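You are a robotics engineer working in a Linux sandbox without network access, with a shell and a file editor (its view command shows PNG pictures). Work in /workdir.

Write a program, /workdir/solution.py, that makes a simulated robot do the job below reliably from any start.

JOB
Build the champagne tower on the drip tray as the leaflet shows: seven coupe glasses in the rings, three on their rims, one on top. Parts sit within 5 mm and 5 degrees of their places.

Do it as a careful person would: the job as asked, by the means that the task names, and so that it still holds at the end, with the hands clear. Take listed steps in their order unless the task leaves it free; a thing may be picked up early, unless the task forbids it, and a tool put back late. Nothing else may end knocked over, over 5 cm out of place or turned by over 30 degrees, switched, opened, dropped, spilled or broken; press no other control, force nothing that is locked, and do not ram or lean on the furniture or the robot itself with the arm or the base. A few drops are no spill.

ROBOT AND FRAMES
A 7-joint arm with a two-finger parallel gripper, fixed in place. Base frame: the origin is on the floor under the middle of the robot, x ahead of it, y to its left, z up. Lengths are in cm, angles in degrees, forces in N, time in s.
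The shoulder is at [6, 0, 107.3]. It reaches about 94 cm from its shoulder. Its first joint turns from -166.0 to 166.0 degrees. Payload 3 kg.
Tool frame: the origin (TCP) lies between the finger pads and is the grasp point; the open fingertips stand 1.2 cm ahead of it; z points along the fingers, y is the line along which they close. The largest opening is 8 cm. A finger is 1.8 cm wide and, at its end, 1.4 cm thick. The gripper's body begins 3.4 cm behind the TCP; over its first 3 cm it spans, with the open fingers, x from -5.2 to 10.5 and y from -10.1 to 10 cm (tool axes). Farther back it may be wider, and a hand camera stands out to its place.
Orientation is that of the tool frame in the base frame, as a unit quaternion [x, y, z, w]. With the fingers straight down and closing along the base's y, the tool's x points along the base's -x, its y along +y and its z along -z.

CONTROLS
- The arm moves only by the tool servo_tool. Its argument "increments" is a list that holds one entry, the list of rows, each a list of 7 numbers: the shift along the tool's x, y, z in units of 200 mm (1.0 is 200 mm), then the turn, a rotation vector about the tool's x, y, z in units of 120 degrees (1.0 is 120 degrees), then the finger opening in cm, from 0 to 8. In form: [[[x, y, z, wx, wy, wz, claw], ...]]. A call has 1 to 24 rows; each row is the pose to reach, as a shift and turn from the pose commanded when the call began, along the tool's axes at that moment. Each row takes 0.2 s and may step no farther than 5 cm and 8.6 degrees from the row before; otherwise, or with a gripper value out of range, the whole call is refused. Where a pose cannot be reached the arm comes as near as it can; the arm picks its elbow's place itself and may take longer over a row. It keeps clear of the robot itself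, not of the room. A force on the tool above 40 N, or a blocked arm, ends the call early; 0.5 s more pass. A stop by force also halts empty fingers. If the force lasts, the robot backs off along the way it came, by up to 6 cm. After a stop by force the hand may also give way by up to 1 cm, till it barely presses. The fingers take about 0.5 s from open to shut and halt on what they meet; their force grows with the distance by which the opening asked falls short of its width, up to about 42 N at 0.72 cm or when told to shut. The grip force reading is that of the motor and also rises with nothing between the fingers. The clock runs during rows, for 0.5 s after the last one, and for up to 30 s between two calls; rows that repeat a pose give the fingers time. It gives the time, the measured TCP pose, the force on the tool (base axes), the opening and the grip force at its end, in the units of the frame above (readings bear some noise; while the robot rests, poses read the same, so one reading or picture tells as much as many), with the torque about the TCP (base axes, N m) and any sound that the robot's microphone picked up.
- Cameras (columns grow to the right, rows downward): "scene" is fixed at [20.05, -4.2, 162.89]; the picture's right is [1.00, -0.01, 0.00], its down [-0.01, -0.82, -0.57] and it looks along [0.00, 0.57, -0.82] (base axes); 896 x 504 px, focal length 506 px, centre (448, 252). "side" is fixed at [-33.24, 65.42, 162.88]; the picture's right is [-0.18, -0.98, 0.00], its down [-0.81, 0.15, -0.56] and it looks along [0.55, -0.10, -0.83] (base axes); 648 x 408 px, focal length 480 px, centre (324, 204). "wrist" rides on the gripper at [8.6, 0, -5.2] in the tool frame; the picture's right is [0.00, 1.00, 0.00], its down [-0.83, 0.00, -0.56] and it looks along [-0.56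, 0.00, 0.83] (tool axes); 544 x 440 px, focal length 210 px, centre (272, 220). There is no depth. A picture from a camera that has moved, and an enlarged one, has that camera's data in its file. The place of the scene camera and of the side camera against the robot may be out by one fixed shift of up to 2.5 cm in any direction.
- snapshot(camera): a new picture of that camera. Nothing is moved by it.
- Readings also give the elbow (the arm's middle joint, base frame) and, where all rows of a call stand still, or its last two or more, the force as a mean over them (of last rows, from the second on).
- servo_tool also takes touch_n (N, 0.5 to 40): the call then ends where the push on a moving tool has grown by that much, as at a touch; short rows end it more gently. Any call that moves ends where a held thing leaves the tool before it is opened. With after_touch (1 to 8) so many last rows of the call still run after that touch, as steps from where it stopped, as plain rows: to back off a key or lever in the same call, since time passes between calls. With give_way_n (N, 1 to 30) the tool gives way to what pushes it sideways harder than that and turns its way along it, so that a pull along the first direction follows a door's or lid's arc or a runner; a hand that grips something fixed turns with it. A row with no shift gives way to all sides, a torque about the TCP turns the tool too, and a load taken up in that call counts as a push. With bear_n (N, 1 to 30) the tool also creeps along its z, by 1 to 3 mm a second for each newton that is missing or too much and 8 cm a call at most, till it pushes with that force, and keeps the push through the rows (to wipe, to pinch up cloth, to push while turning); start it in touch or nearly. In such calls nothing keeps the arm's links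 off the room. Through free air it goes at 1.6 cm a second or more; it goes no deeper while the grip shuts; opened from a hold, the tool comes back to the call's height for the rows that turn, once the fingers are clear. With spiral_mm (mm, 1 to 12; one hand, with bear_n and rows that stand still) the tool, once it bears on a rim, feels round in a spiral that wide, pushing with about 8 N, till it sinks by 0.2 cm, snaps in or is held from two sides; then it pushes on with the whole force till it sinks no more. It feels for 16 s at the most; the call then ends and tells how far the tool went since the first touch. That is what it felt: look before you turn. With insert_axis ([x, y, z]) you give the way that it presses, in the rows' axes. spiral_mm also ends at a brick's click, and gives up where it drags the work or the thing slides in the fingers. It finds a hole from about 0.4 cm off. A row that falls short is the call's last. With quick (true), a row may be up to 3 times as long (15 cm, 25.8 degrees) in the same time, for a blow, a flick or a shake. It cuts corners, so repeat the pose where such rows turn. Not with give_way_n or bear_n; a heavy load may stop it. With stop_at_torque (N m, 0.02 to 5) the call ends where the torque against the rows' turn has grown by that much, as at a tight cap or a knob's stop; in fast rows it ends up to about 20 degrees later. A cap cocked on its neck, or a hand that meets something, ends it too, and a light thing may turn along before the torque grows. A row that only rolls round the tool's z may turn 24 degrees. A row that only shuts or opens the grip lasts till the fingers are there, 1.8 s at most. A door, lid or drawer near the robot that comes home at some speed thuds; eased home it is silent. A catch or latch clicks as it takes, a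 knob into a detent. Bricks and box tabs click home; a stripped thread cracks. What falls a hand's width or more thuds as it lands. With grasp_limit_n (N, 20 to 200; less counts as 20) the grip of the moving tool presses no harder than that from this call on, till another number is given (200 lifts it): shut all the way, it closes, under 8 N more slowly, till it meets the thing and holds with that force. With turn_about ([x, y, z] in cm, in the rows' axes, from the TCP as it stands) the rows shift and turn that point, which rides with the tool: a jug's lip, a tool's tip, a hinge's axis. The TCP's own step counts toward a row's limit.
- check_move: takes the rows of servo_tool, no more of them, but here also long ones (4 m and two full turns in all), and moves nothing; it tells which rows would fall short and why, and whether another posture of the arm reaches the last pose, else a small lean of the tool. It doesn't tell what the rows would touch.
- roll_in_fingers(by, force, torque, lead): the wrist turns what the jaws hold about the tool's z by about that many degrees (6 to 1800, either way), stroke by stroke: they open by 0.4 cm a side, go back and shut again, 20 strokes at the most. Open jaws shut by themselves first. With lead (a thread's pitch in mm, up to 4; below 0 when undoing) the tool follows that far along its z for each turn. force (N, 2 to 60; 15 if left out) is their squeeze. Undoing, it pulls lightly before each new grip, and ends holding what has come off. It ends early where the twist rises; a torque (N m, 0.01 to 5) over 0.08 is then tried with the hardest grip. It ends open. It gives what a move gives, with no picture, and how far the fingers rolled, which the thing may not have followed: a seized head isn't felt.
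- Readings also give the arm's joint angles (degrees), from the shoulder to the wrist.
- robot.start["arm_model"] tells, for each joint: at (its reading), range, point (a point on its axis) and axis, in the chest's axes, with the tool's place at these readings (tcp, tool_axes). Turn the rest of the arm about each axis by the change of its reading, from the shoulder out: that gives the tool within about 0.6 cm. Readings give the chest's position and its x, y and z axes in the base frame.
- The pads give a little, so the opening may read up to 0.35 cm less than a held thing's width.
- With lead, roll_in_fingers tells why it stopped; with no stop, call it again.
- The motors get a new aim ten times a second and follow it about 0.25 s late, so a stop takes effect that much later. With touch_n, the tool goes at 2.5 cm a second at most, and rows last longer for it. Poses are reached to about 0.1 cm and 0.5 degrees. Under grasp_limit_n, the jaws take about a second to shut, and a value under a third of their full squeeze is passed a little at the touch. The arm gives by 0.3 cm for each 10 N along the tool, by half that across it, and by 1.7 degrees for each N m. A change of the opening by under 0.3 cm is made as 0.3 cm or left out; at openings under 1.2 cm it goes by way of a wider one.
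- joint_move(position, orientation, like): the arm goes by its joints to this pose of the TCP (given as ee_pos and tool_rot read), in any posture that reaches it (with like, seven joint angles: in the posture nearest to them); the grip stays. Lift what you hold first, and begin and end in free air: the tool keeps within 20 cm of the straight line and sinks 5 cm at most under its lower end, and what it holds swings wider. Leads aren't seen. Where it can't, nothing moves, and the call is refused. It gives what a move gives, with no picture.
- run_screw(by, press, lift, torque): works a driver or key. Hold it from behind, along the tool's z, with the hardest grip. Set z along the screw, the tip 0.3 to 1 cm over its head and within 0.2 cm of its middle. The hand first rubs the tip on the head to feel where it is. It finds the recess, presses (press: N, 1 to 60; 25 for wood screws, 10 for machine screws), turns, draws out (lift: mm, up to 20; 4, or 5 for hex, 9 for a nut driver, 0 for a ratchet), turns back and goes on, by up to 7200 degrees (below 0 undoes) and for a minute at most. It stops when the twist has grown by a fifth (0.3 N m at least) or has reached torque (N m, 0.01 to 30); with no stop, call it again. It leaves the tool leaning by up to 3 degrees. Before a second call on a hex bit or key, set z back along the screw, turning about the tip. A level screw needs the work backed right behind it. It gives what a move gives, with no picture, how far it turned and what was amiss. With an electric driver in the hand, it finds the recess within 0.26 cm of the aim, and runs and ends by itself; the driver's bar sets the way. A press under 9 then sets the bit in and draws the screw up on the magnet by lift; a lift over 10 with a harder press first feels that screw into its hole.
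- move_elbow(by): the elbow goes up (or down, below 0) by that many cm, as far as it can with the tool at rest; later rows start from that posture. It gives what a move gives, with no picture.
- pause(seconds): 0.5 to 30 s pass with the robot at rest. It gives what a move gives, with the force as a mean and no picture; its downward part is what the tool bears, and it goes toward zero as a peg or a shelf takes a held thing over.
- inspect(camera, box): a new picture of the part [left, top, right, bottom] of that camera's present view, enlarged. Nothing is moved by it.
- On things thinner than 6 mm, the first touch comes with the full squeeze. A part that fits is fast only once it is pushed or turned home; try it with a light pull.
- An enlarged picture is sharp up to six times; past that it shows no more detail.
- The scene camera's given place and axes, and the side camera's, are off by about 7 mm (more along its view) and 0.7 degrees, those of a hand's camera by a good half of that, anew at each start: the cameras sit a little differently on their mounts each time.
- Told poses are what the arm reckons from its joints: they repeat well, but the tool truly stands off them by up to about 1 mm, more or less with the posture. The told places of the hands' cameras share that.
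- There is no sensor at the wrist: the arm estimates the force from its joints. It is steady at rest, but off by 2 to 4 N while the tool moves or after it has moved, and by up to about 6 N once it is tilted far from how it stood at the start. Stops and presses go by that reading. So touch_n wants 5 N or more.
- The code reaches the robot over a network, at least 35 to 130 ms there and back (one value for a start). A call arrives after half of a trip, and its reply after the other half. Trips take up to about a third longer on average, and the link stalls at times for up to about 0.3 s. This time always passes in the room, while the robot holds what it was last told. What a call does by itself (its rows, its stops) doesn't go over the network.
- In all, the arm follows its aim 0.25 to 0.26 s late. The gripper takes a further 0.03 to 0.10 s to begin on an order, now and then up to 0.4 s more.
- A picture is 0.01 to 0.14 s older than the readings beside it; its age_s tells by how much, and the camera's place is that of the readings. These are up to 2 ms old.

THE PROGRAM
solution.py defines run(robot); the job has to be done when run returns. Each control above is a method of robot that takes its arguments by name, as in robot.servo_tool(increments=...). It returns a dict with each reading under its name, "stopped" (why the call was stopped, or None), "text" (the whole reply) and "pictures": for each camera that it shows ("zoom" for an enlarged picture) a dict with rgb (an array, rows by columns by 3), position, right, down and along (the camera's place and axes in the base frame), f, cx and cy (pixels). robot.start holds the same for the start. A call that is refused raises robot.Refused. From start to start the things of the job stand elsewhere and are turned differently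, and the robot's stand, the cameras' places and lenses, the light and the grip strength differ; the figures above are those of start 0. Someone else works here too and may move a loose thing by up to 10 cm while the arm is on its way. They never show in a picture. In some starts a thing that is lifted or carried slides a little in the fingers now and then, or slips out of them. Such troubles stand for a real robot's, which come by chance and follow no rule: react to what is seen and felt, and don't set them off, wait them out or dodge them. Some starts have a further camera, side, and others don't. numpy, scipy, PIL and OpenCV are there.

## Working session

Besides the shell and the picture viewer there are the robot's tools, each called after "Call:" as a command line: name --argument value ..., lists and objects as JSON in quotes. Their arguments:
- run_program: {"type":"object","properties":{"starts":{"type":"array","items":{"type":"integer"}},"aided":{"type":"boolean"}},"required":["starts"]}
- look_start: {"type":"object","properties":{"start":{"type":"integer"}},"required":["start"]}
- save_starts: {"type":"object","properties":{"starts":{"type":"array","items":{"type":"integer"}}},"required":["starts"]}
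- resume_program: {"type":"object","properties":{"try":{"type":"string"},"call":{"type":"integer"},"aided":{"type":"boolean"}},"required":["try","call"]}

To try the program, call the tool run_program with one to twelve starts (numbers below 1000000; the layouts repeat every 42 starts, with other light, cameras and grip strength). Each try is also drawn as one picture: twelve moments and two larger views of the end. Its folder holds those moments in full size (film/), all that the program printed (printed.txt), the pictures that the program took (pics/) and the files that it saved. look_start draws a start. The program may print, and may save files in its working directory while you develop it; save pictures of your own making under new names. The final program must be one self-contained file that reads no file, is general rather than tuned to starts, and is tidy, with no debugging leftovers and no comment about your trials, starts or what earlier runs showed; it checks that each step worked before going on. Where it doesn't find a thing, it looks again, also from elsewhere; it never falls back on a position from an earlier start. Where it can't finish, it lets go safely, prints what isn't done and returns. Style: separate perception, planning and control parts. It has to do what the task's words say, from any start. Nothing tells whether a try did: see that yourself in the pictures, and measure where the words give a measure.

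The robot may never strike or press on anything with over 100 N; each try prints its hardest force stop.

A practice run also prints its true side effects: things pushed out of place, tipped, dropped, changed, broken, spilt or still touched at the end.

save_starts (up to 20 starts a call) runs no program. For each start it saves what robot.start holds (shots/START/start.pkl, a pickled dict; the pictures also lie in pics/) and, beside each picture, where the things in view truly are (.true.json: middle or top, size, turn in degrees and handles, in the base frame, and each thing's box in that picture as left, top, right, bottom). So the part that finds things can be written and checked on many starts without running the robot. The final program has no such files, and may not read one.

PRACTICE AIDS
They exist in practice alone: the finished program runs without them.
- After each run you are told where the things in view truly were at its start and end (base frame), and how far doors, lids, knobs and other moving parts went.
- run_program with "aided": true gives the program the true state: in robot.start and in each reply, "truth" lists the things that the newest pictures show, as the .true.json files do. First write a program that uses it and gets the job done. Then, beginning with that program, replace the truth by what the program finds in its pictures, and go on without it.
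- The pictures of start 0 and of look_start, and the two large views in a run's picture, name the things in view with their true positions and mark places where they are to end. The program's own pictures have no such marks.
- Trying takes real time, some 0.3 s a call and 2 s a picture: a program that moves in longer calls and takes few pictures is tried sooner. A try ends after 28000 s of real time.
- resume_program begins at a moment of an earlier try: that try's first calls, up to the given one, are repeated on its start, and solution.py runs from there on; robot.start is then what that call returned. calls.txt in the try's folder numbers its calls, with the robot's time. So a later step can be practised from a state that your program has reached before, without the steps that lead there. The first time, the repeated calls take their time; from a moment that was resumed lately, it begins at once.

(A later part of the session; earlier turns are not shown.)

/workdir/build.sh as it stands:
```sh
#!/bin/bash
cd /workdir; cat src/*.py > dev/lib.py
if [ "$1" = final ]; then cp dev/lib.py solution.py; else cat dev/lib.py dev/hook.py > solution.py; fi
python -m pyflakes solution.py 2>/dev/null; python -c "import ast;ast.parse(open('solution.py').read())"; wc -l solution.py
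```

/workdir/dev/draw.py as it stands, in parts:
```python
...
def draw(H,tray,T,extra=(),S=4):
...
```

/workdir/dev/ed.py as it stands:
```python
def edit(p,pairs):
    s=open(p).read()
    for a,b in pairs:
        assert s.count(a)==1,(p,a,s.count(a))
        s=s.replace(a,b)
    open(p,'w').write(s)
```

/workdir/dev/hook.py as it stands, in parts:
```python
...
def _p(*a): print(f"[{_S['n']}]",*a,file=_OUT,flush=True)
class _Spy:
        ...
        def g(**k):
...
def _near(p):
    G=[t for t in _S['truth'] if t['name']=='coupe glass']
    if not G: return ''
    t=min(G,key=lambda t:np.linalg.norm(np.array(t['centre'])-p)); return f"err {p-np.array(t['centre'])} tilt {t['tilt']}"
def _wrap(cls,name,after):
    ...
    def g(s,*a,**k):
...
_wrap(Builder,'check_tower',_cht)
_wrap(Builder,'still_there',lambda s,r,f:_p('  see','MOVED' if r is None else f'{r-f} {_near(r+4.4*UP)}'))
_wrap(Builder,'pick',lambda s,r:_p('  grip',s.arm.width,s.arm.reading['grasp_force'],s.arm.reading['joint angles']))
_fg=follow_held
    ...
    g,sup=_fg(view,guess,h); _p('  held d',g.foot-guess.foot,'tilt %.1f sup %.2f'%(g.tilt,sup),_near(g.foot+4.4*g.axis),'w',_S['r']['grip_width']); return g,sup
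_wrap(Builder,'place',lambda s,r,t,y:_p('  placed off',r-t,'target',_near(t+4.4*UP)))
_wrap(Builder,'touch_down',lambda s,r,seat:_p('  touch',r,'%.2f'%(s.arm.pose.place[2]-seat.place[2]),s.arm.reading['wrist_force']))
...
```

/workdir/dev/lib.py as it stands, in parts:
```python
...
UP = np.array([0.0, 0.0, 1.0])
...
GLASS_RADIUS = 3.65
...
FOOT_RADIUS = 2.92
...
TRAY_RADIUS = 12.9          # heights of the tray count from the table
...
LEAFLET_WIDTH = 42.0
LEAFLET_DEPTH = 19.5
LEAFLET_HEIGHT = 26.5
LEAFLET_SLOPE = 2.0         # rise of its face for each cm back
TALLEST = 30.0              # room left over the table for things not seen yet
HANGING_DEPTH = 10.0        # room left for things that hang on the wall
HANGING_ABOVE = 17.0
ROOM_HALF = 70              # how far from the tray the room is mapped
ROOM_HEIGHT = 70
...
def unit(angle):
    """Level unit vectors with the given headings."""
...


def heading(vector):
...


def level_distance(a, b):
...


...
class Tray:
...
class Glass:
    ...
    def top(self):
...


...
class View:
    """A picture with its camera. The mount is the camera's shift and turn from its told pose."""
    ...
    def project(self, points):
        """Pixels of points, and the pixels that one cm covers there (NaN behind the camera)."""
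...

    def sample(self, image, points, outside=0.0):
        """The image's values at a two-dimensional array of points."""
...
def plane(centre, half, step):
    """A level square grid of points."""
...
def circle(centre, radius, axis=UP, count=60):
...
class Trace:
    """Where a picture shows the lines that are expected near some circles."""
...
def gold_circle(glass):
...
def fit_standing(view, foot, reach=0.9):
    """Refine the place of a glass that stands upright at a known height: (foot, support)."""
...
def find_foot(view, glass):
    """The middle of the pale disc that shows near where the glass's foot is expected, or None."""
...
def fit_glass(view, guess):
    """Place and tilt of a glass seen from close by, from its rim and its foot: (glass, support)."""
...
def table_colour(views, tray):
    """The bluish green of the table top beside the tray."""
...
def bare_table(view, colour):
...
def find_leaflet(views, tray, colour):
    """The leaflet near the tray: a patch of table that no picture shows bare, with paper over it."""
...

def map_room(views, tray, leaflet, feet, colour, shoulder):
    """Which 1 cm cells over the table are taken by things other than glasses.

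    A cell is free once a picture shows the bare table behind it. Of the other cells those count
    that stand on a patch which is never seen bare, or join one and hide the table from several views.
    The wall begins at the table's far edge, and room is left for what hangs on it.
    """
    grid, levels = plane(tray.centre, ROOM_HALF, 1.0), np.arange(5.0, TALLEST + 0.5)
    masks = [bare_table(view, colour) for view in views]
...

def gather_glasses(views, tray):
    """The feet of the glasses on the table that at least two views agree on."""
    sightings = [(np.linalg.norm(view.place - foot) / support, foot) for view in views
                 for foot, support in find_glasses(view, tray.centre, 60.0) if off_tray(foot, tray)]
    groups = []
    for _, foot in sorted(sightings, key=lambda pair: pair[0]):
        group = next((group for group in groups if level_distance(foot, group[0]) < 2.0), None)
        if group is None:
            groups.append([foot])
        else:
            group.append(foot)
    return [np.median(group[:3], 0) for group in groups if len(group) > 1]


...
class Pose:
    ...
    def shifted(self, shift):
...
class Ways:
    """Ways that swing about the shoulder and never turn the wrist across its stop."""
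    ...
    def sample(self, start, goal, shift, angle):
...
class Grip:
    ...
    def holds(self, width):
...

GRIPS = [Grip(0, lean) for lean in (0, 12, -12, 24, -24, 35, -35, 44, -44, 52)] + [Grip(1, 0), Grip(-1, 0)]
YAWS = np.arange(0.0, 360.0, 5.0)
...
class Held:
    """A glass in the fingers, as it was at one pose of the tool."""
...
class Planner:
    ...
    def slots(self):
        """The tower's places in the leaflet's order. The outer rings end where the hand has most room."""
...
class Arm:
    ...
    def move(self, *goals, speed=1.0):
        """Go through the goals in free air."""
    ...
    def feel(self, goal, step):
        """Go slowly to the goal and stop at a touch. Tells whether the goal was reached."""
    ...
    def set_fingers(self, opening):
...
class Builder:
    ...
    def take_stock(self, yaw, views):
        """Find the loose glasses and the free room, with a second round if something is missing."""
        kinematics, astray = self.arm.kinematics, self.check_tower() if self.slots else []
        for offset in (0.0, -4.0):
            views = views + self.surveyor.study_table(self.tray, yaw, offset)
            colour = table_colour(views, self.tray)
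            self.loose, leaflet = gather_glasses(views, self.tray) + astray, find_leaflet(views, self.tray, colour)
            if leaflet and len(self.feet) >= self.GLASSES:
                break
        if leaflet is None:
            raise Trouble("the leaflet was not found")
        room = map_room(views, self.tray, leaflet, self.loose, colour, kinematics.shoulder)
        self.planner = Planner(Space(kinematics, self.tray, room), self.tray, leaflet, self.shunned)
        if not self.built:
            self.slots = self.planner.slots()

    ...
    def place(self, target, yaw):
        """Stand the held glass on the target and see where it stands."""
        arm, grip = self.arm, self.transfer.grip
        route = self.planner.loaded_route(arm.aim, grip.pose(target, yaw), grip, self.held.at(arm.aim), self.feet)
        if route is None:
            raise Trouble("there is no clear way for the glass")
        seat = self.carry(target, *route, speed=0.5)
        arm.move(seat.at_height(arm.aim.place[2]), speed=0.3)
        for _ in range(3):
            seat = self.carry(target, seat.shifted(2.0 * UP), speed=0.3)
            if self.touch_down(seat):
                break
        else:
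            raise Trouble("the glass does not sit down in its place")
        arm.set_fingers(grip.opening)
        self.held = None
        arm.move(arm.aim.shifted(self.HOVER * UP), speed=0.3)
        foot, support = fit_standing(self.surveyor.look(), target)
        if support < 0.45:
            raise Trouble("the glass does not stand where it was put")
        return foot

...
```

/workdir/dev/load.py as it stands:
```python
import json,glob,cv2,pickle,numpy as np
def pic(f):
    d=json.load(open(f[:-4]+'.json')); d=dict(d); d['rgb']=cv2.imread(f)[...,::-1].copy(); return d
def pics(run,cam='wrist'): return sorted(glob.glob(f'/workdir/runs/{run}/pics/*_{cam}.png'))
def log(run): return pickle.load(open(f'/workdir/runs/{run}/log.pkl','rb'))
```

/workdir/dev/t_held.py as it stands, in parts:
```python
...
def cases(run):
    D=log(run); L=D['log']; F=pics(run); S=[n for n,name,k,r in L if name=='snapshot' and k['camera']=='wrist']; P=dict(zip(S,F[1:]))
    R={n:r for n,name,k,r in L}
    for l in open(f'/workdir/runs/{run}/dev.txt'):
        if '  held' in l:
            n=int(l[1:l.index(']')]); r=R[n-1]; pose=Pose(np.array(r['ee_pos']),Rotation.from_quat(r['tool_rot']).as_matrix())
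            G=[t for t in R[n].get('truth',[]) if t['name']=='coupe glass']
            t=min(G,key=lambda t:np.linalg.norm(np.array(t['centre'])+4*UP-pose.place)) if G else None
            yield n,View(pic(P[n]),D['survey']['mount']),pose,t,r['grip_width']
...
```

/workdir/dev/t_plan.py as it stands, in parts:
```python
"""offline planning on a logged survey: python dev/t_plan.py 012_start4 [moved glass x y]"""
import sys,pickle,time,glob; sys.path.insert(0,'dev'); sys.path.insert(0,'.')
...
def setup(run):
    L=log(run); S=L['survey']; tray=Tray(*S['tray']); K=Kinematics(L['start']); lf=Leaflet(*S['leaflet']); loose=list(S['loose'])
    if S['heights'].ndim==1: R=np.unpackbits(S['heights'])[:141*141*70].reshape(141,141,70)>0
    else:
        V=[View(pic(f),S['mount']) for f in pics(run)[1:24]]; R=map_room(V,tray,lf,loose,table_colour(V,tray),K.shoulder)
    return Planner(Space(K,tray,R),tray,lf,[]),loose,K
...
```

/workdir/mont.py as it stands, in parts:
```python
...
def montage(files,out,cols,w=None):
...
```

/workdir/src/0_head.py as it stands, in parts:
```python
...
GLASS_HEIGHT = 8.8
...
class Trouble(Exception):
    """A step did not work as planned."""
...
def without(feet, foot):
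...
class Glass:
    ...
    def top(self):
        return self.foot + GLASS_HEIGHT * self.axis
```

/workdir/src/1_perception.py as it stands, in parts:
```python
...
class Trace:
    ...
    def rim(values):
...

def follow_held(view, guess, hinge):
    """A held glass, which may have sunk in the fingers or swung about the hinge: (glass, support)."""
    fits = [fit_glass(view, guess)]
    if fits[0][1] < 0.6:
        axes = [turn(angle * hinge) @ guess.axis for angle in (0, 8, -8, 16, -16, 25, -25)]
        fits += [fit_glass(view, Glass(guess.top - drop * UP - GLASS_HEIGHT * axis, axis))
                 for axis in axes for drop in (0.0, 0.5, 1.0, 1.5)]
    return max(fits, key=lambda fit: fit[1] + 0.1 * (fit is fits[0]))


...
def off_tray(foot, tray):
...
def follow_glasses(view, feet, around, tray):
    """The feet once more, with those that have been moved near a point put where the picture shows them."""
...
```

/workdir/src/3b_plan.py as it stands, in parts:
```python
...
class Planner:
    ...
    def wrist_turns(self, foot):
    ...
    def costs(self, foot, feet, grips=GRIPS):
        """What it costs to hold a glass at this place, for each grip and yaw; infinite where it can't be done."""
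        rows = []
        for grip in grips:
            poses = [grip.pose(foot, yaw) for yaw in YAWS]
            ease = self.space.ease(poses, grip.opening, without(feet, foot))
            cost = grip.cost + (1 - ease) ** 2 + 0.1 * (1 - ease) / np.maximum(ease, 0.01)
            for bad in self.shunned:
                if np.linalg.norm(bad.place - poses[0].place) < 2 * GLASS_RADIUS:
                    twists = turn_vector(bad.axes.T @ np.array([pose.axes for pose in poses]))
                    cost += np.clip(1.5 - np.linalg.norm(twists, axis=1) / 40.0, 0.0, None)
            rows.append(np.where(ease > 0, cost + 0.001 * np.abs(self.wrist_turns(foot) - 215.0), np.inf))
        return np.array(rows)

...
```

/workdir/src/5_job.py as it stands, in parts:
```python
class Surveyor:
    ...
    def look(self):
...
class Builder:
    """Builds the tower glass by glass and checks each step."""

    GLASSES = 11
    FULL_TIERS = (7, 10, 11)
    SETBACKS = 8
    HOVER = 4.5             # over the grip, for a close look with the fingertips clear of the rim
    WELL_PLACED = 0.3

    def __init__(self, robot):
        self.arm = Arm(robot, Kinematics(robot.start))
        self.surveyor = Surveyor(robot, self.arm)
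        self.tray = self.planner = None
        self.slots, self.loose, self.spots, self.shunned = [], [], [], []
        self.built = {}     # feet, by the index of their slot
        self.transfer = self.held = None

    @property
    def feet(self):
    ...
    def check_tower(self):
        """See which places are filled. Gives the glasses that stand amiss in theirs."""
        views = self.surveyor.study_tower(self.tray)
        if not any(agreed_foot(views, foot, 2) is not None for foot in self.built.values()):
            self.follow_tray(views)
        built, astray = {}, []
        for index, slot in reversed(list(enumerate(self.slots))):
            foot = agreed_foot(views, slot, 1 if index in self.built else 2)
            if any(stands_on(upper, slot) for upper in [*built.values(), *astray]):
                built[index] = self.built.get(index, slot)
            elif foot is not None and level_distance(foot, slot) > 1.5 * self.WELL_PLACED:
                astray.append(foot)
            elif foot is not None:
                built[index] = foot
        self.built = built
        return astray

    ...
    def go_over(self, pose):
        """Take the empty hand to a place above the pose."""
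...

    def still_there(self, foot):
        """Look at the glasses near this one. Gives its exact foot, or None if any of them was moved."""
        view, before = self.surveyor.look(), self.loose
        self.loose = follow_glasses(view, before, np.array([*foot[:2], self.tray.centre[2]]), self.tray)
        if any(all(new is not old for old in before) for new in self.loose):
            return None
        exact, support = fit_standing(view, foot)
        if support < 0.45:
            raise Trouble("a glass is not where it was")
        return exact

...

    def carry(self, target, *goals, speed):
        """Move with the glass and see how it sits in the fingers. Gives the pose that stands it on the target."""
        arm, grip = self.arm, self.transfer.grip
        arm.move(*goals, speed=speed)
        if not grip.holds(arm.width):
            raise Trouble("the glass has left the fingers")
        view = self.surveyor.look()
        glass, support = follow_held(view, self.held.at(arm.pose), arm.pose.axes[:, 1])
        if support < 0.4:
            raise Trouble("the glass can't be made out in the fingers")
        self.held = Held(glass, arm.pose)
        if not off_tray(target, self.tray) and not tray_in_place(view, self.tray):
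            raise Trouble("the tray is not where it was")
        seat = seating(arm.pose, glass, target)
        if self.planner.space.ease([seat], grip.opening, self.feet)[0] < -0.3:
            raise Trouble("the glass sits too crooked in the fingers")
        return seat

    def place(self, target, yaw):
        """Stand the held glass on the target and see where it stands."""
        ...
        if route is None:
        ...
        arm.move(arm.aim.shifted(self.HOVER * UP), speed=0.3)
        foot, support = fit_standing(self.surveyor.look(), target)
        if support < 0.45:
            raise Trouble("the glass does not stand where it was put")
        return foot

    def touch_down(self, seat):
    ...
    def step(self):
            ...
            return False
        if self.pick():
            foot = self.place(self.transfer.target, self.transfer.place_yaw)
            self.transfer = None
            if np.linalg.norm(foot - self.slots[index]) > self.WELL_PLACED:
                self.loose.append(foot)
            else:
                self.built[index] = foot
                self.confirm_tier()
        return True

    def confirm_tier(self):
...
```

View /workdir/v/m2.png

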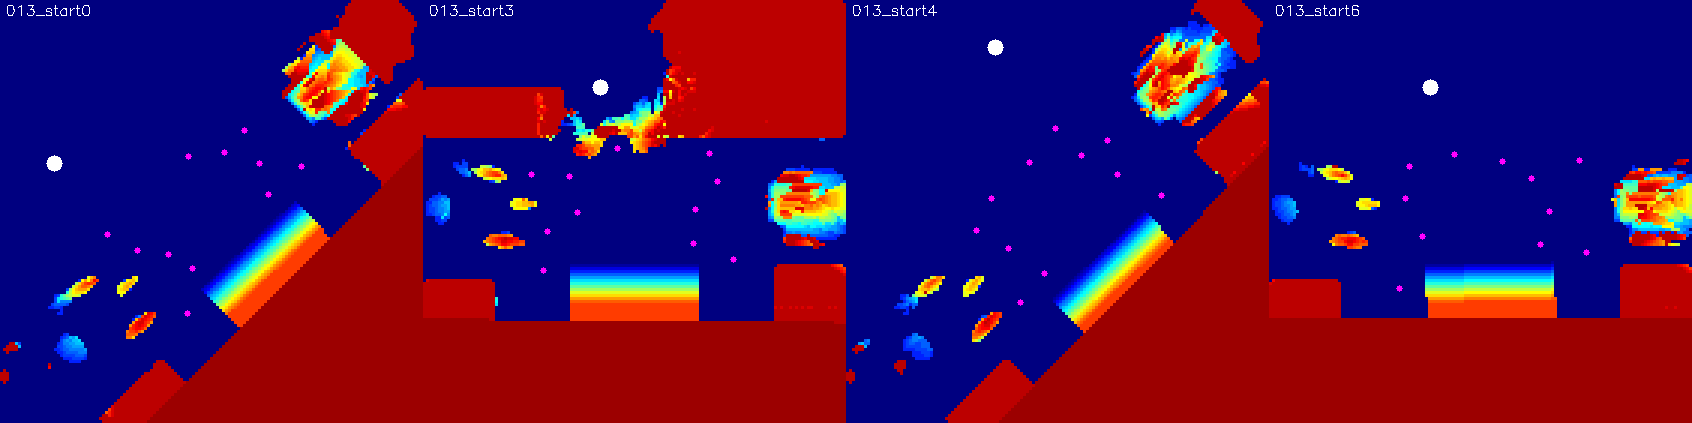

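View /workdir/v/m.png

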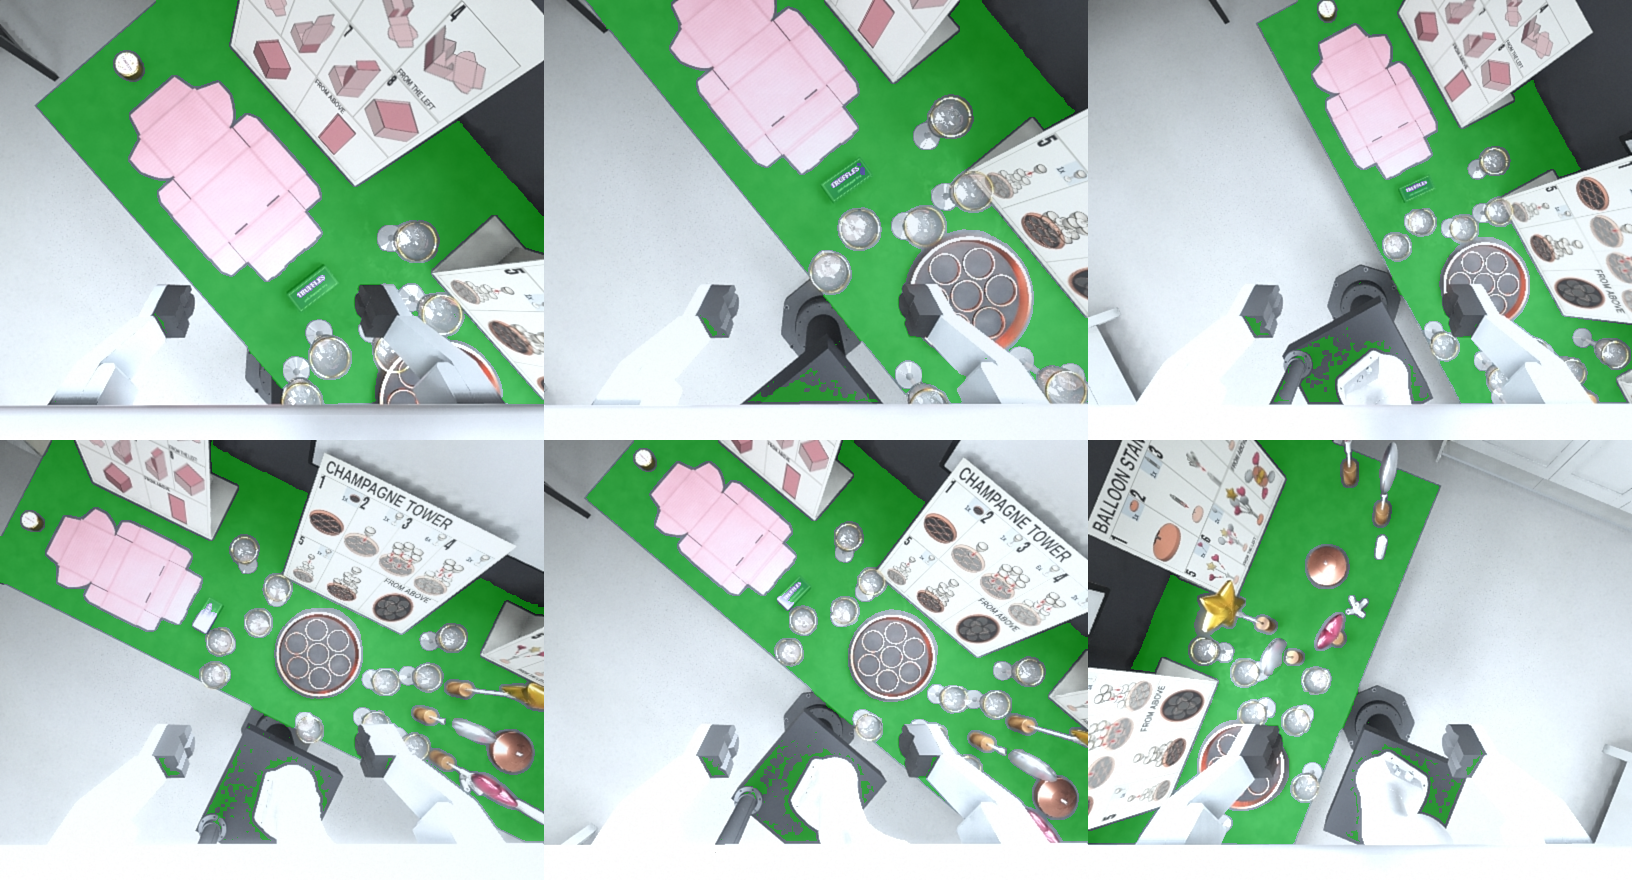

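```bash
cd /workdir && python - <<'E'
import sys; sys.path.insert(0,'dev')
from ed import edit
s=open('src/1_perception.py').read()
a=s.index('def map_room'); b=s.index('def gather_glasses')
new='''def table_edges(bare, leaflet):
    """The straight edges of the table from its bare points: (direction to the wall, near depth, far depth)."""
    ticks, best = np.arange(-70.0, 40.1, 0.25), (0.0, None)
    for normal in unit(leaflet.yaw + np.arange(-10.0, 10.1, 0.5)):
        counts = np.histogram((bare - leaflet.edge) @ normal, ticks)[0].astype(float)
        rise = ndimage.gaussian_filter1d(counts, 4.0, order=1)
        if rise.max() > best[0]:
            far = np.where(np.abs(ticks[1:] - LEAFLET_DEPTH - 6.0) < 6.0, rise, np.inf).argmin()
            best = (rise.max(), (normal, *(leaflet.edge @ normal + ticks[[rise.argmax(), far]])))
    return best[1]


def map_room(views, tray, leaflet, feet, colour):
    """Which 1 cm cells over the table are taken by things other than glasses.

    A cell is free once a picture shows the bare table behind it. Of the other cells those count
    that stand on a patch which is never seen bare, or join one and hide the table from several views.
    The wall begins at the table's far edge, and room is left for what hangs on it.
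    """
    grid, levels = plane(tray.centre, ROOM_HALF, 1.0), np.arange(5.0, TALLEST + 0.5)
    masks = [bare_table(view, colour) for view in views]
    fingers = ndimage.binary_dilation(~np.any(masks, 0), iterations=9)
    masks = [np.where(fingers, 0.5, mask) for mask in masks]
    bare = ndimage.binary_opening(np.max([view.sample(mask, grid) for view, mask in zip(views, masks)], 0) > 0.9)
    normal, near, far = table_edges(grid[bare], leaflet)
    bare &= (grid @ normal > near) & (grid @ normal < far)
    free, hiding = np.zeros((2, *bare.shape, len(levels)), int)
    for view, mask in zip(views, masks):
        height = view.place[2] - tray.centre[2]
        for index, level in enumerate(levels[levels < height - 1]):
            seen = view.sample(mask, grid + level * UP, np.nan)
            behind = view.place + (grid - view.place) * height / (height - level) - grid[0, 0]
            free[..., index] += seen > 0.9
            hiding[..., index] += (seen < 0.1) & ndimage.map_coordinates(bare, [behind[..., 0], behind[..., 1]], order=0)
    along, back = np.abs((grid - leaflet.edge) @ unit(leaflet.yaw - 90.0)), (grid - leaflet.edge) @ unit(leaflet.yaw)
    known = (along < LEAFLET_WIDTH / 2 + 3) & (back > -3) & (back < LEAFLET_DEPTH)
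    known |= (level_distance(grid, tray.centre) < TRAY_RADIUS + 2) | (grid @ normal < near + 1.0)
    for foot in feet:
        known |= level_distance(grid, foot) < GLASS_RADIUS + 1.2
    standing = (free == 0) & ndimage.binary_opening(~bare & ~known)[..., None]
    solid = ndimage.binary_propagation(standing, mask=standing | (free == 0) & (hiding >= 3) & ~known[..., None])
    paper = np.clip((back + 0.5) * LEAFLET_SLOPE, 0, LEAFLET_HEIGHT) * (along < LEAFLET_WIDTH / 2 + 0.5)
    heights = np.maximum(np.where(solid, levels + 0.5, 0.0).max(2), paper * (back < LEAFLET_DEPTH))
    z = np.arange(ROOM_HEIGHT)
    return (z <= heights[..., None]) | ((grid @ normal)[..., None] > far - HANGING_DEPTH * (z > HANGING_ABOVE))


'''
open('src/1_perception.py','w').write(s[:a]+new+s[b:])
edit('src/5_job.py',[('map_room(views, self.tray, leaflet, self.loose, colour, kinematics.shoulder)','map_room(views, self.tray, leaflet, self.loose, colour)')])
edit('src/3b_plan.py',[('(0, 12, -12, 24, -24, 35, -35, 44, -44, 52)]','(0, 12, 24, 35, 44, 52)]')])
edit('dev/t_plan.py',[("    if S['heights'].ndim==1: R=np.unpackbits(S['heights'])[:141*141*70].reshape(141,141,70)>0\n    else:\n        V=[View(pic(f),S['mount']) for f in pics(run)[1:24]]; R=map_room(V,tray,lf,loose,table_colour(V,tray),K.shoulder)",
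"    V=survey_views(run); R=map_room(V,tray,lf,loose,table_colour(V,tray))")])
open('dev/load.py','a').write('''
def looks(run):
    """(call number, picture file, reply) of the wrist snapshots"""
    L=log(run); E=[(n,r) for n,name,k,r in L['log'] if name=='snapshot' and k['camera']=='wrist']; F=pics(run)[1:]
    assert len(E)==len(F),(len(E),len(F))
    return [(n,f,r) for (n,r),f in zip(E,F)]
def survey_views(run):
    from lib import View
    S=log(run)['survey']; return [View(pic(f),S['mount']) for n,f,r in looks(run) if n<=S['n']]
''')
E
./build.sh; cat > dev/t_room.py <<'E'
import sys,pickle,time,glob; sys.path.insert(0,'dev'); sys.path.insert(0,'.')
from lib import *; import lib; from mont import montage; from draw import draw; from load import *
ims=[]
wd=lib.table_edges
def spy(b,lf):
    n,a,c=wd(b,lf); print(run,'  near %.1f far %.1f of tray, normal %.1f (leaflet %.1f)'%(a-tray.centre@n,c-tray.centre@n,heading(n),lf.yaw)); return n,a,c
lib.table_edges=spy
for run in sys.argv[1:]:
    S=log(run)['survey']; tray=Tray(*S['tray']); V=survey_views(run)
    col=table_colour(V,tray); lf=find_leaflet(V,tray,col)
    R=map_room(V,tray,lf,S['loose'],col)
    im=draw(np.minimum(31,(R*np.arange(70)).max(2)),tray,[],S['loose'],S=3); cv2.putText(im,run,(5,15),0,.5,(255,255,255)); ims.append(im)
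montage(ims,'v/m2.png',4)
E
python dev/t_room.py 013_start0 013_start3 013_start4 013_start6 012_start4 012_start6 012_start20 &
cat > dev/t_tilt.py <<'E'
import sys,re; sys.path.insert(0,'dev')
from lib import *; from load import *
np.set_printoptions(precision=2,suppress=True,linewidth=200)
for run in sys.argv[1:]:
    S=log(run)['survey']; Lk={n:(f,r) for n,f,r in looks(run)}; out=[]
    for l in open(f'runs/{run}/dev.txt'):
        if 'PLAN' in l: tgt=np.array(re.search(r'-> \[([^\]]*)\]',l).group(1).split(),float); g=re.search(r'side=(-?\d), lean=(-?\d+)',l).groups()
        if 'placed off' in l or 'does not stand' in l:
            n=int(l[1:l.index(']')]); f,r=Lk[n]; v=View(pic(f),S['mount'])
            t=min([t for t in r['truth'] if t['name']=='coupe glass'],key=lambda t:np.linalg.norm(t['centre']-tgt-4.4*UP))
            if np.linalg.norm(t['centre']-tgt-4.4*UP)>1.5: continue
            foot,sup=fit_standing(v,tgt); G,s2=fit_glass(v,Glass(foot,UP))
            out.append('%s%s z%d: %.1f/%d %s%.2f'%(g[0],'/'+g[1],round((tgt[2]-74)/8.8),G.tilt,t['tilt'],'F' if find_foot(v,G) is not None else '-',G.top[2]-tgt[2]-8.8))
    print(run,' | '.join(out[:16]))
E
python dev/t_tilt.py 013_start0 013_start3 013_start4 013_start6 012_start20 > /tmp/o; wait; cat /tmp/o
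```

```text
1375 solution.py
013_start0   near -24.6 far 44.9 of tray, normal 45.0 (leaflet 43.0)
013_start3   near -24.6 far 45.6 of tray, normal 0.0 (leaflet 0.0)
013_start4   near -24.4 far 44.9 of tray, normal 45.0 (leaflet 44.0)
013_start6   near -24.7 far 45.3 of tray, normal 0.0 (leaflet 1.0)
012_start4   near -24.4 far 45.1 of tray, normal 45.0 (leaflet 44.0)
012_start6   near -24.7 far 45.3 of tray, normal 0.0 (leaflet 2.0)
012_start20   near -24.6 far 45.4 of tray, normal 0.0 (leaflet 1.0)
013_start0 0/24 z0: 0.3/0 F0.09 | 0/12 z0: 0.2/0 F0.03 | 0/12 z0: 0.4/0 F0.02 | 0/0 z0: 0.1/0 F0.01 | 0/0 z0: 0.1/0 F0.04 | 0/0 z0: 0.5/0 F0.01 | 1/0 z0: 0.3/0 F-0.01 | 0/0 z1: 0.5/0 F-0.01 | 0/0 z1: 0.4/0 F-0.02 | 0/0 z1: 0.3/0 F-0.02 | 0/0 z2: 0.5/0 F-0.00
013_start3 0/24 z0: 0.1/0 F0.01 | 0/12 z0: 0.2/0 F-0.01 | 1/0 z0: 0.3/0 F-0.01 | 0/0 z0: 0.4/0 F0.00 | 0/52 z0: 0.6/0 F0.03 | 0/12 z0: 0.2/0 F0.01 | 0/12 z0: 0.1/0 F0.00 | -1/0 z0: 0.4/0 --0.04 | 0/0 z1: 0.3/0 F-0.02 | 0/0 z1: 0.2/0 --0.01 | 0/0 z1: 0.2/0 F-0.03
013_start4 0/24 z0: 0.4/0 F0.00 | 0/0 z0: 0.3/0 F-0.00 | 0/0 z0: 0.2/0 F0.01 | 0/0 z0: 0.1/0 F-0.00 | 0/0 z0: 0.4/0 F-0.03 | 0/0 z0: 0.3/0 F0.01 | 1/0 z0: 0.3/0 F0.00 | 0/0 z1: 0.3/0 F-0.01 | 0/0 z1: 0.3/0 F0.00 | 0/0 z1: 0.0/0 F-0.01 | 0/0 z2: 0.7/0 F-0.02
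013_start6 0/-24 z0: 0.0/5 F-0.00 | 1/0 z0: 0.3/0 F0.00 | 0/35 z0: 0.3/0 F-0.00 | 0/0 z0: 0.1/0 F0.06 | 0/0 z0: 0.6/0 --0.04 | 0/0 z0: 0.0/0 --0.00 | 1/0 z0: 0.3/0 --0.01 | 0/0 z1: 2.0/2 F0.06 | 0/0 z1: 0.0/3 --0.00 | 0/0 z1: 0.0/2 --0.00 | 0/0 z1: 0.0/2 --0.00 | 0/0 z1: 0.0/3 --0.00 | 0/0 z1: 0.0/3 --0.00 | 0/0 z1: 0.0/3 --0.00 | 0/0 z1: 0.0/3 F-0.00 | 0/0 z1: 0.0/3 --0.00
012_start20 0/12 z0: 0.4/0 F0.07 | 0/-12 z0: 0.3/0 F0.02 | -1/0 z0: 0.2/0 F0.01 | 0/0 z0: 0.3/0 F0.02 | 0/0 z0: 0.5/0 F-0.03 | 0/0 z0: 0.1/0 F0.00 | 1/0 z0: 0.3/0 F-0.00 | 0/0 z1: 0.7/0 F-0.00 | 0/0 z1: 0.1/0 F0.01 | 0/0 z1: 0.1/0 F0.00 | 0/0 z2: 0.7/0 F-0.05
```

View /workdir/v/m2.png

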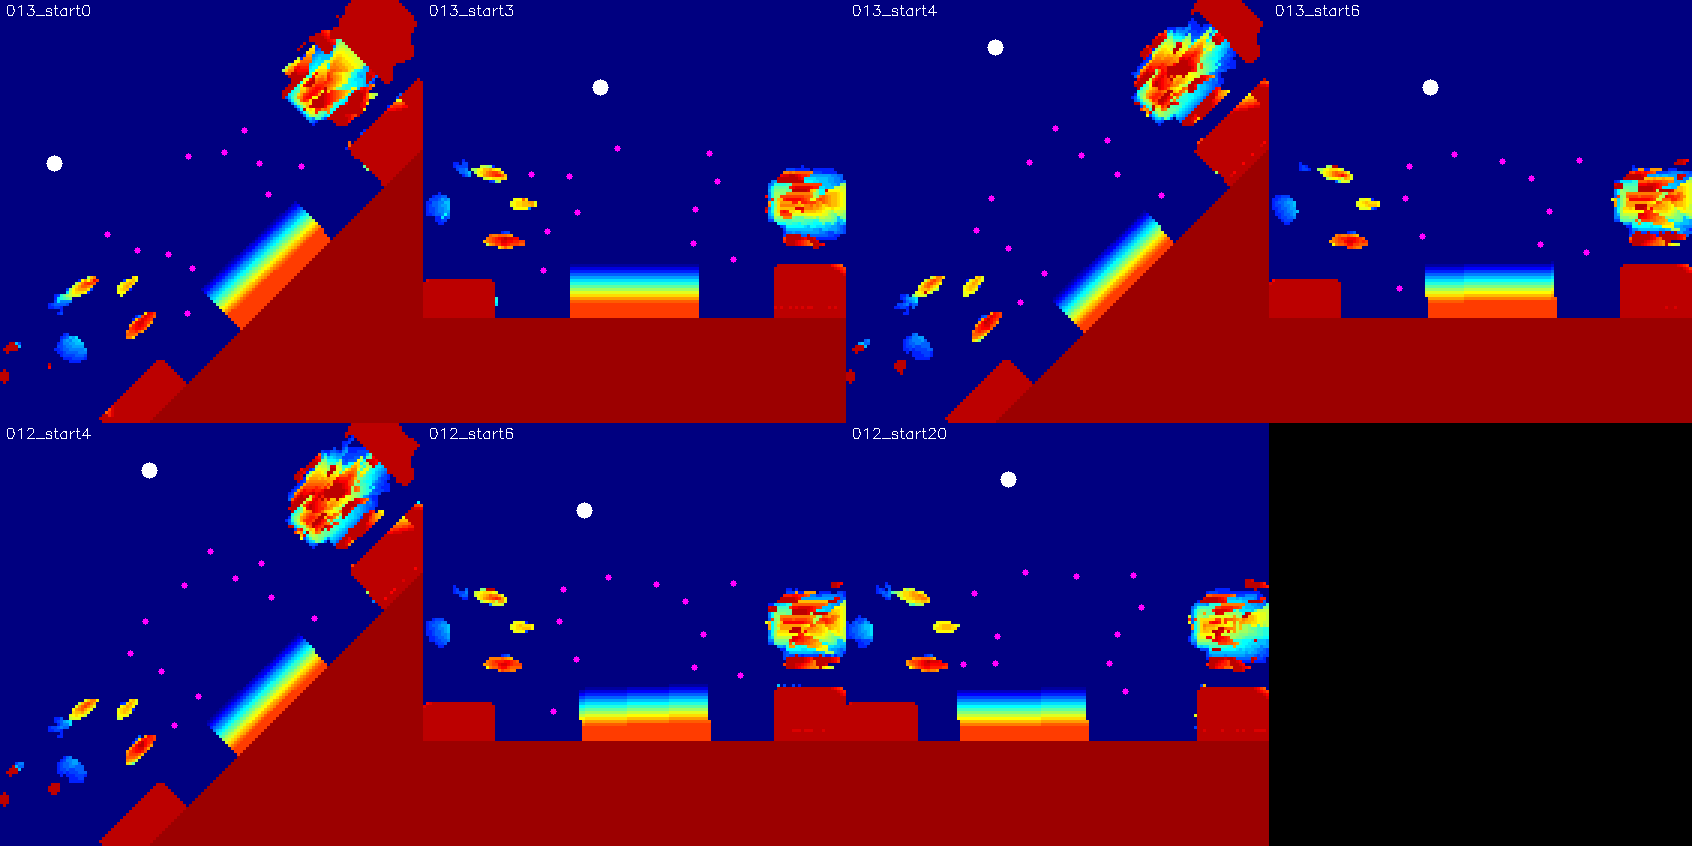

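```bash
cd /workdir && python - <<'E'
import sys,re; sys.path.insert(0,'dev')
from lib import *; from load import *; from mont import montage
np.set_printoptions(precision=2,suppress=True,linewidth=200)
run='013_start6'; S=log(run)['survey']; Lk={n:(f,r) for n,f,r in looks(run)}; ims=[]
for n,tgt in ((503,[47.5,24.25,74.45]),(754,[49.67,12.85,83.25]),(551,[49.67,12.85,83.25])):
    v=View(pic(Lk[n][0]),S['mount']); foot,sup=fit_standing(v,np.array(tgt)); G,s2=fit_glass(v,Glass(foot,UP))
    print(foot-tgt,sup,G.foot-tgt,G.tilt,s2,Trace(v,v.gold,gold_circle(Glass(foot,UP)),0.5,15).found.sum(),find_foot(v,G))
    im=v.rgb[...,::-1].astype(np.uint8).copy()
    for p in v.project(np.vstack([gold_circle(G)[::3],circle(G.foot,FOOT_RADIUS)[::4]]))[0]: cv2.circle(im,tuple(p.astype(int)),1,(255,0,0),-1)
    ims.append(cv2.resize(im[100:330,150:400],None,fx=2.4,fy=2.4))
montage(ims,'v/m.png',3)
E
```

```text
[0.04 0.07 0.  ] 0.18333333333333332 [0.04 0.07 0.  ] 0.0 0.0 8 None
[0. 0. 0.] 0.0 [0. 0. 0.] 0.0 0.0 2 None
[-0.18 -0.45  0.  ] 0.5833333333333334 [-0.   -0.21  0.06] 2.0306472774393236 0.65 51 [49.66 12.64 83.41]
```

View /workdir/v/m.png

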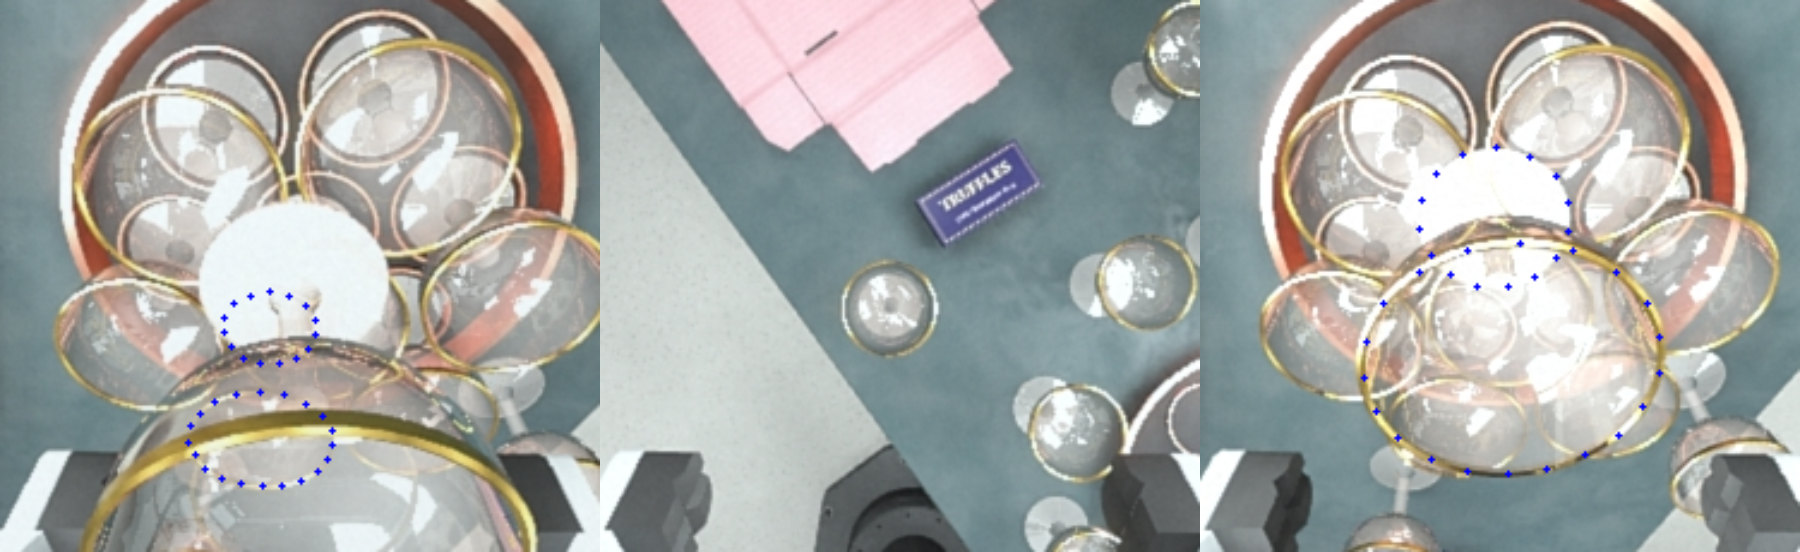

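```bash
cd /workdir && sed -i "s|return sorted(glob.glob(f'/workdir/runs/{run}/pics/\*_{cam}.png'))|return sorted(glob.glob(f'/workdir/runs/{run}/pics/*_{cam}.png'),key=lambda f:int(f.split('/')[-1].split('_')[0]))|" dev/load.py && python dev/t_tilt.py 013_start6
```

```text
013_start6 0/-24 z0: 5.7/5 F0.26 | 1/0 z0: 0.2/0 F-0.03 | 0/35 z0: 0.1/0 F0.03 | 0/0 z0: 0.4/0 F0.00 | 0/0 z0: 0.3/0 F0.00 | 0/0 z0: 0.5/0 F-0.00 | 1/0 z0: 0.1/0 F0.01 | 0/0 z1: 1.3/2 F-0.02 | 0/0 z1: 2.5/3 F0.01 | 0/0 z1: 2.3/2 F0.00 | 0/0 z1: 2.6/2 F0.10 | 0/0 z1: 2.7/3 F0.02 | 0/0 z1: 2.9/3 F0.07 | 0/0 z1: 3.1/3 F0.06 | 0/0 z1: 3.2/3 F0.06 | 0/0 z1: 2.9/3 F0.02
```

```bash
cd /workdir && python - <<'E'
import sys; sys.path.insert(0,'dev')
from ed import edit
edit('src/0_head.py',[('''        return self.foot + GLASS_HEIGHT * self.axis
''','''        return self.foot + GLASS_HEIGHT * self.axis

    @property
    def plumb_foot(self):
        """The foot of an upright glass with the same rim."""
        return self.top - GLASS_HEIGHT * UP
''')])
edit('src/1_perception.py',[('''def follow_held(''','''def see_glass(view, guess):
    """A glass that stands near the guess, seen from close by, or None."""
    foot, support = fit_standing(view, guess)
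    tilted, tilted_support = fit_glass(view, Glass(foot, UP))
    if tilted.tilt > 1.5 and tilted_support > 0.45:
        return tilted
    return Glass(foot, UP) if support > 0.45 else None


def follow_held(''')])
s=open('src/5_job.py').read()
a=s.index('    def still_there(self'); b=s.index('    def carry(self')
s=s[:a]+'''    def were_moved(self, view, near):
        """Bring the glasses near a point up to date. Tells whether any of them was moved."""
        before = self.loose
        self.loose = follow_glasses(view, before, np.array([*near[:2], self.tray.centre[2]]), self.tray)
        return any(all(new is not old for old in before) for new in self.loose)

    def approach(self):
        """Bring the open hand over the glass. Gives the glass, or None if things have been moved."""
        arm, grip, foot = self.arm, self.transfer.grip, self.transfer.source
        pose = grip.pose(foot, self.transfer.pick_yaw)
        self.go_over(pose)
        if self.were_moved(self.surveyor.look(), foot):
            return None
        arm.opening = grip.opening
        arm.move(pose.shifted(self.HOVER * UP), speed=0.7)
        view = self.surveyor.look()
        if self.were_moved(view, foot):
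            return None
        glass = see_glass(view, foot)
        if glass is None:
            raise Trouble("a glass is not where it was")
        return glass

    def pick(self, glass):
        arm, grip = self.arm, self.transfer.grip
        pose = grip.pose(glass.plumb_foot, self.transfer.pick_yaw)
        arm.move(pose.shifted(self.HOVER * UP), speed=0.7)
        if not arm.feel(pose, 0.4):
            raise Trouble("the fingers met something above the glass")
        arm.set_fingers(grip.closing)
        if not grip.holds(arm.width):
            raise Trouble("the fingers did not close on the glass")
        self.held = Held(glass, arm.pose)
        if off_tray(glass.foot, self.tray):
            self.spots = without(self.spots, glass.foot) + [glass.foot]

'''+s[b:]
open('src/5_job.py','w').write(s)
edit('src/5_job.py',[
('''        foot, support = fit_standing(self.surveyor.look(), target)
        if support < 0.45:
            raise Trouble("the glass does not stand where it was put")
        return foot
''','''        glass = see_glass(self.surveyor.look(), target)
        if glass is None:
            raise Trouble("the glass does not stand where it was put")
        return glass
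'''),
('''        if self.pick():
            foot = self.place(self.transfer.target, self.transfer.place_yaw)
            self.transfer = None
            if np.linalg.norm(foot - self.slots[index]) > self.WELL_PLACED:
                self.loose.append(foot)
            else:
                self.built[index] = foot
                self.confirm_tier()
        return True
''','''        glass = self.approach()
        if glass is None:
            return True
        self.loose = without(self.loose, self.transfer.source)
        if not self.fits(glass, index):
            self.pick(glass)
            glass = self.place(self.transfer.target, self.transfer.place_yaw)
            self.attempts[index] += not off_tray(glass.foot, self.tray)
        self.transfer = None
        if self.fits(glass, index):
            self.built[index] = glass.plumb_foot
            self.confirm_tier()
        else:
            self.loose.append(glass.plumb_foot)
        return True

    def fits(self, glass, index):
        """Whether the glass stands well in this place. After several attempts more is let pass."""
        shift, tilt = self.WELL_PLACED if self.attempts[index] < 3 else self.PASSABLE
        return np.linalg.norm(glass.foot - self.slots[index]) < shift and glass.tilt < tilt
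'''),
('''    WELL_PLACED = 0.3
''','''    WELL_PLACED = (0.3, 2.0)    # shift and tilt
    PASSABLE = (0.42, 3.5)
'''),
('''        self.transfer = self.held = None

    @property''','''        self.attempts = [0] * self.GLASSES
        self.transfer = self.held = None

    @property'''),
('''        """See which places are filled. Gives the glasses that stand amiss in theirs."""''',
'''        """See which glasses still stand in their places. Gives the others that are found in the tower."""'''),
('''            elif foot is not None and level_distance(foot, slot) > 1.5 * self.WELL_PLACED:
                astray.append(foot)
            elif foot is not None:
                built[index] = foot
''','''            elif foot is not None and index in self.built and level_distance(foot, self.built[index]) < 0.4:
                built[index] = self.built[index]
            elif foot is not None:
                astray.append(foot)
'''),
])
edit('dev/hook.py',[
("""_wrap(Builder,'still_there',lambda s,r,f:_p('  see','MOVED' if r is None else f'{r-f} {_near(r+4.4*UP)}'))
_wrap(Builder,'pick',lambda s,r:""","""_wrap(Builder,'approach',lambda s,r:_p('  see','MOVED' if r is None else f'{r.foot-s.transfer.source} tilt {r.tilt:.1f} {_near(r.foot+4.4*r.axis)}'))
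_wrap(Builder,'pick',lambda s,r,g:"""),
("_p('  placed off',r-t,'target',_near(t+4.4*UP))","_p('  placed off',r.foot-t,'%.1f'%r.tilt,'target',_near(t+4.4*UP))")])
E
./build.sh; python dev/t_plan.py 013_start3 2>&1 | head -5 & python dev/t_plan.py 013_start6 > /tmp/o6; wait; head -4 /tmp/o6
```

```text
1406 solution.py
   0       Grip(side=0, lean=12) r 31 psi 199 200 [1. 1.] z 94 e 108.0 2.4s
   1       Grip(side=0, lean=35) r 21 psi 174 48 [0.8 1. ] z 94 e 108.0 2.4s
   2       Grip(side=0, lean=0) r 50 psi 289 290 [1. 1.] z 94 e 108.0 2.0s
   3       Grip(side=0, lean=0) r 43 psi 176 176 [1. 1.] z 94 e 108.0 2.0s
   4       Grip(side=0, lean=0) r 73 psi 217 217 [1. 1.] z 94 e 108.0 1.7s
   0       Grip(side=0, lean=35) r 24 psi 215 213 [1. 1.] z 86 e 108.0 2.2s
   1       Grip(side=0, lean=0) r 68 psi 229 225 [0.2 1. ] z 97 e 108.0 2.7s
   2       Grip(side=0, lean=24) r 27 psi 115 108 [0.6 1. ] z 93 e 108.0 2.2s
   3       Grip(side=0, lean=0) r 64 psi 170 170 [1. 1.] z 93 e 108.0 1.9s
```

```bash
cd /workdir && python - <<'E'
import sys; sys.path.insert(0,'dev')
from ed import edit
edit('src/3b_plan.py',[('(0, 12, 24, 35, 44, 52)]','(0, 12, -12, 24, 35, 44, 52)]'),
('''        rows = []
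        for grip in grips:''','''        rows, off_middle = [], np.abs(self.wrist_turns(foot) - Ways.WRIST_STOP - 180.0)
        for grip in grips:'''),
('''rows.append(np.where(ease > 0, cost + 0.001 * np.abs(self.wrist_turns(foot) - 215.0), np.inf))''','''rows.append(np.where((ease > 0) & (off_middle < 162.0), cost + 0.001 * off_middle, np.inf))''')])
E
./build.sh
```

```text
1406 solution.py
```

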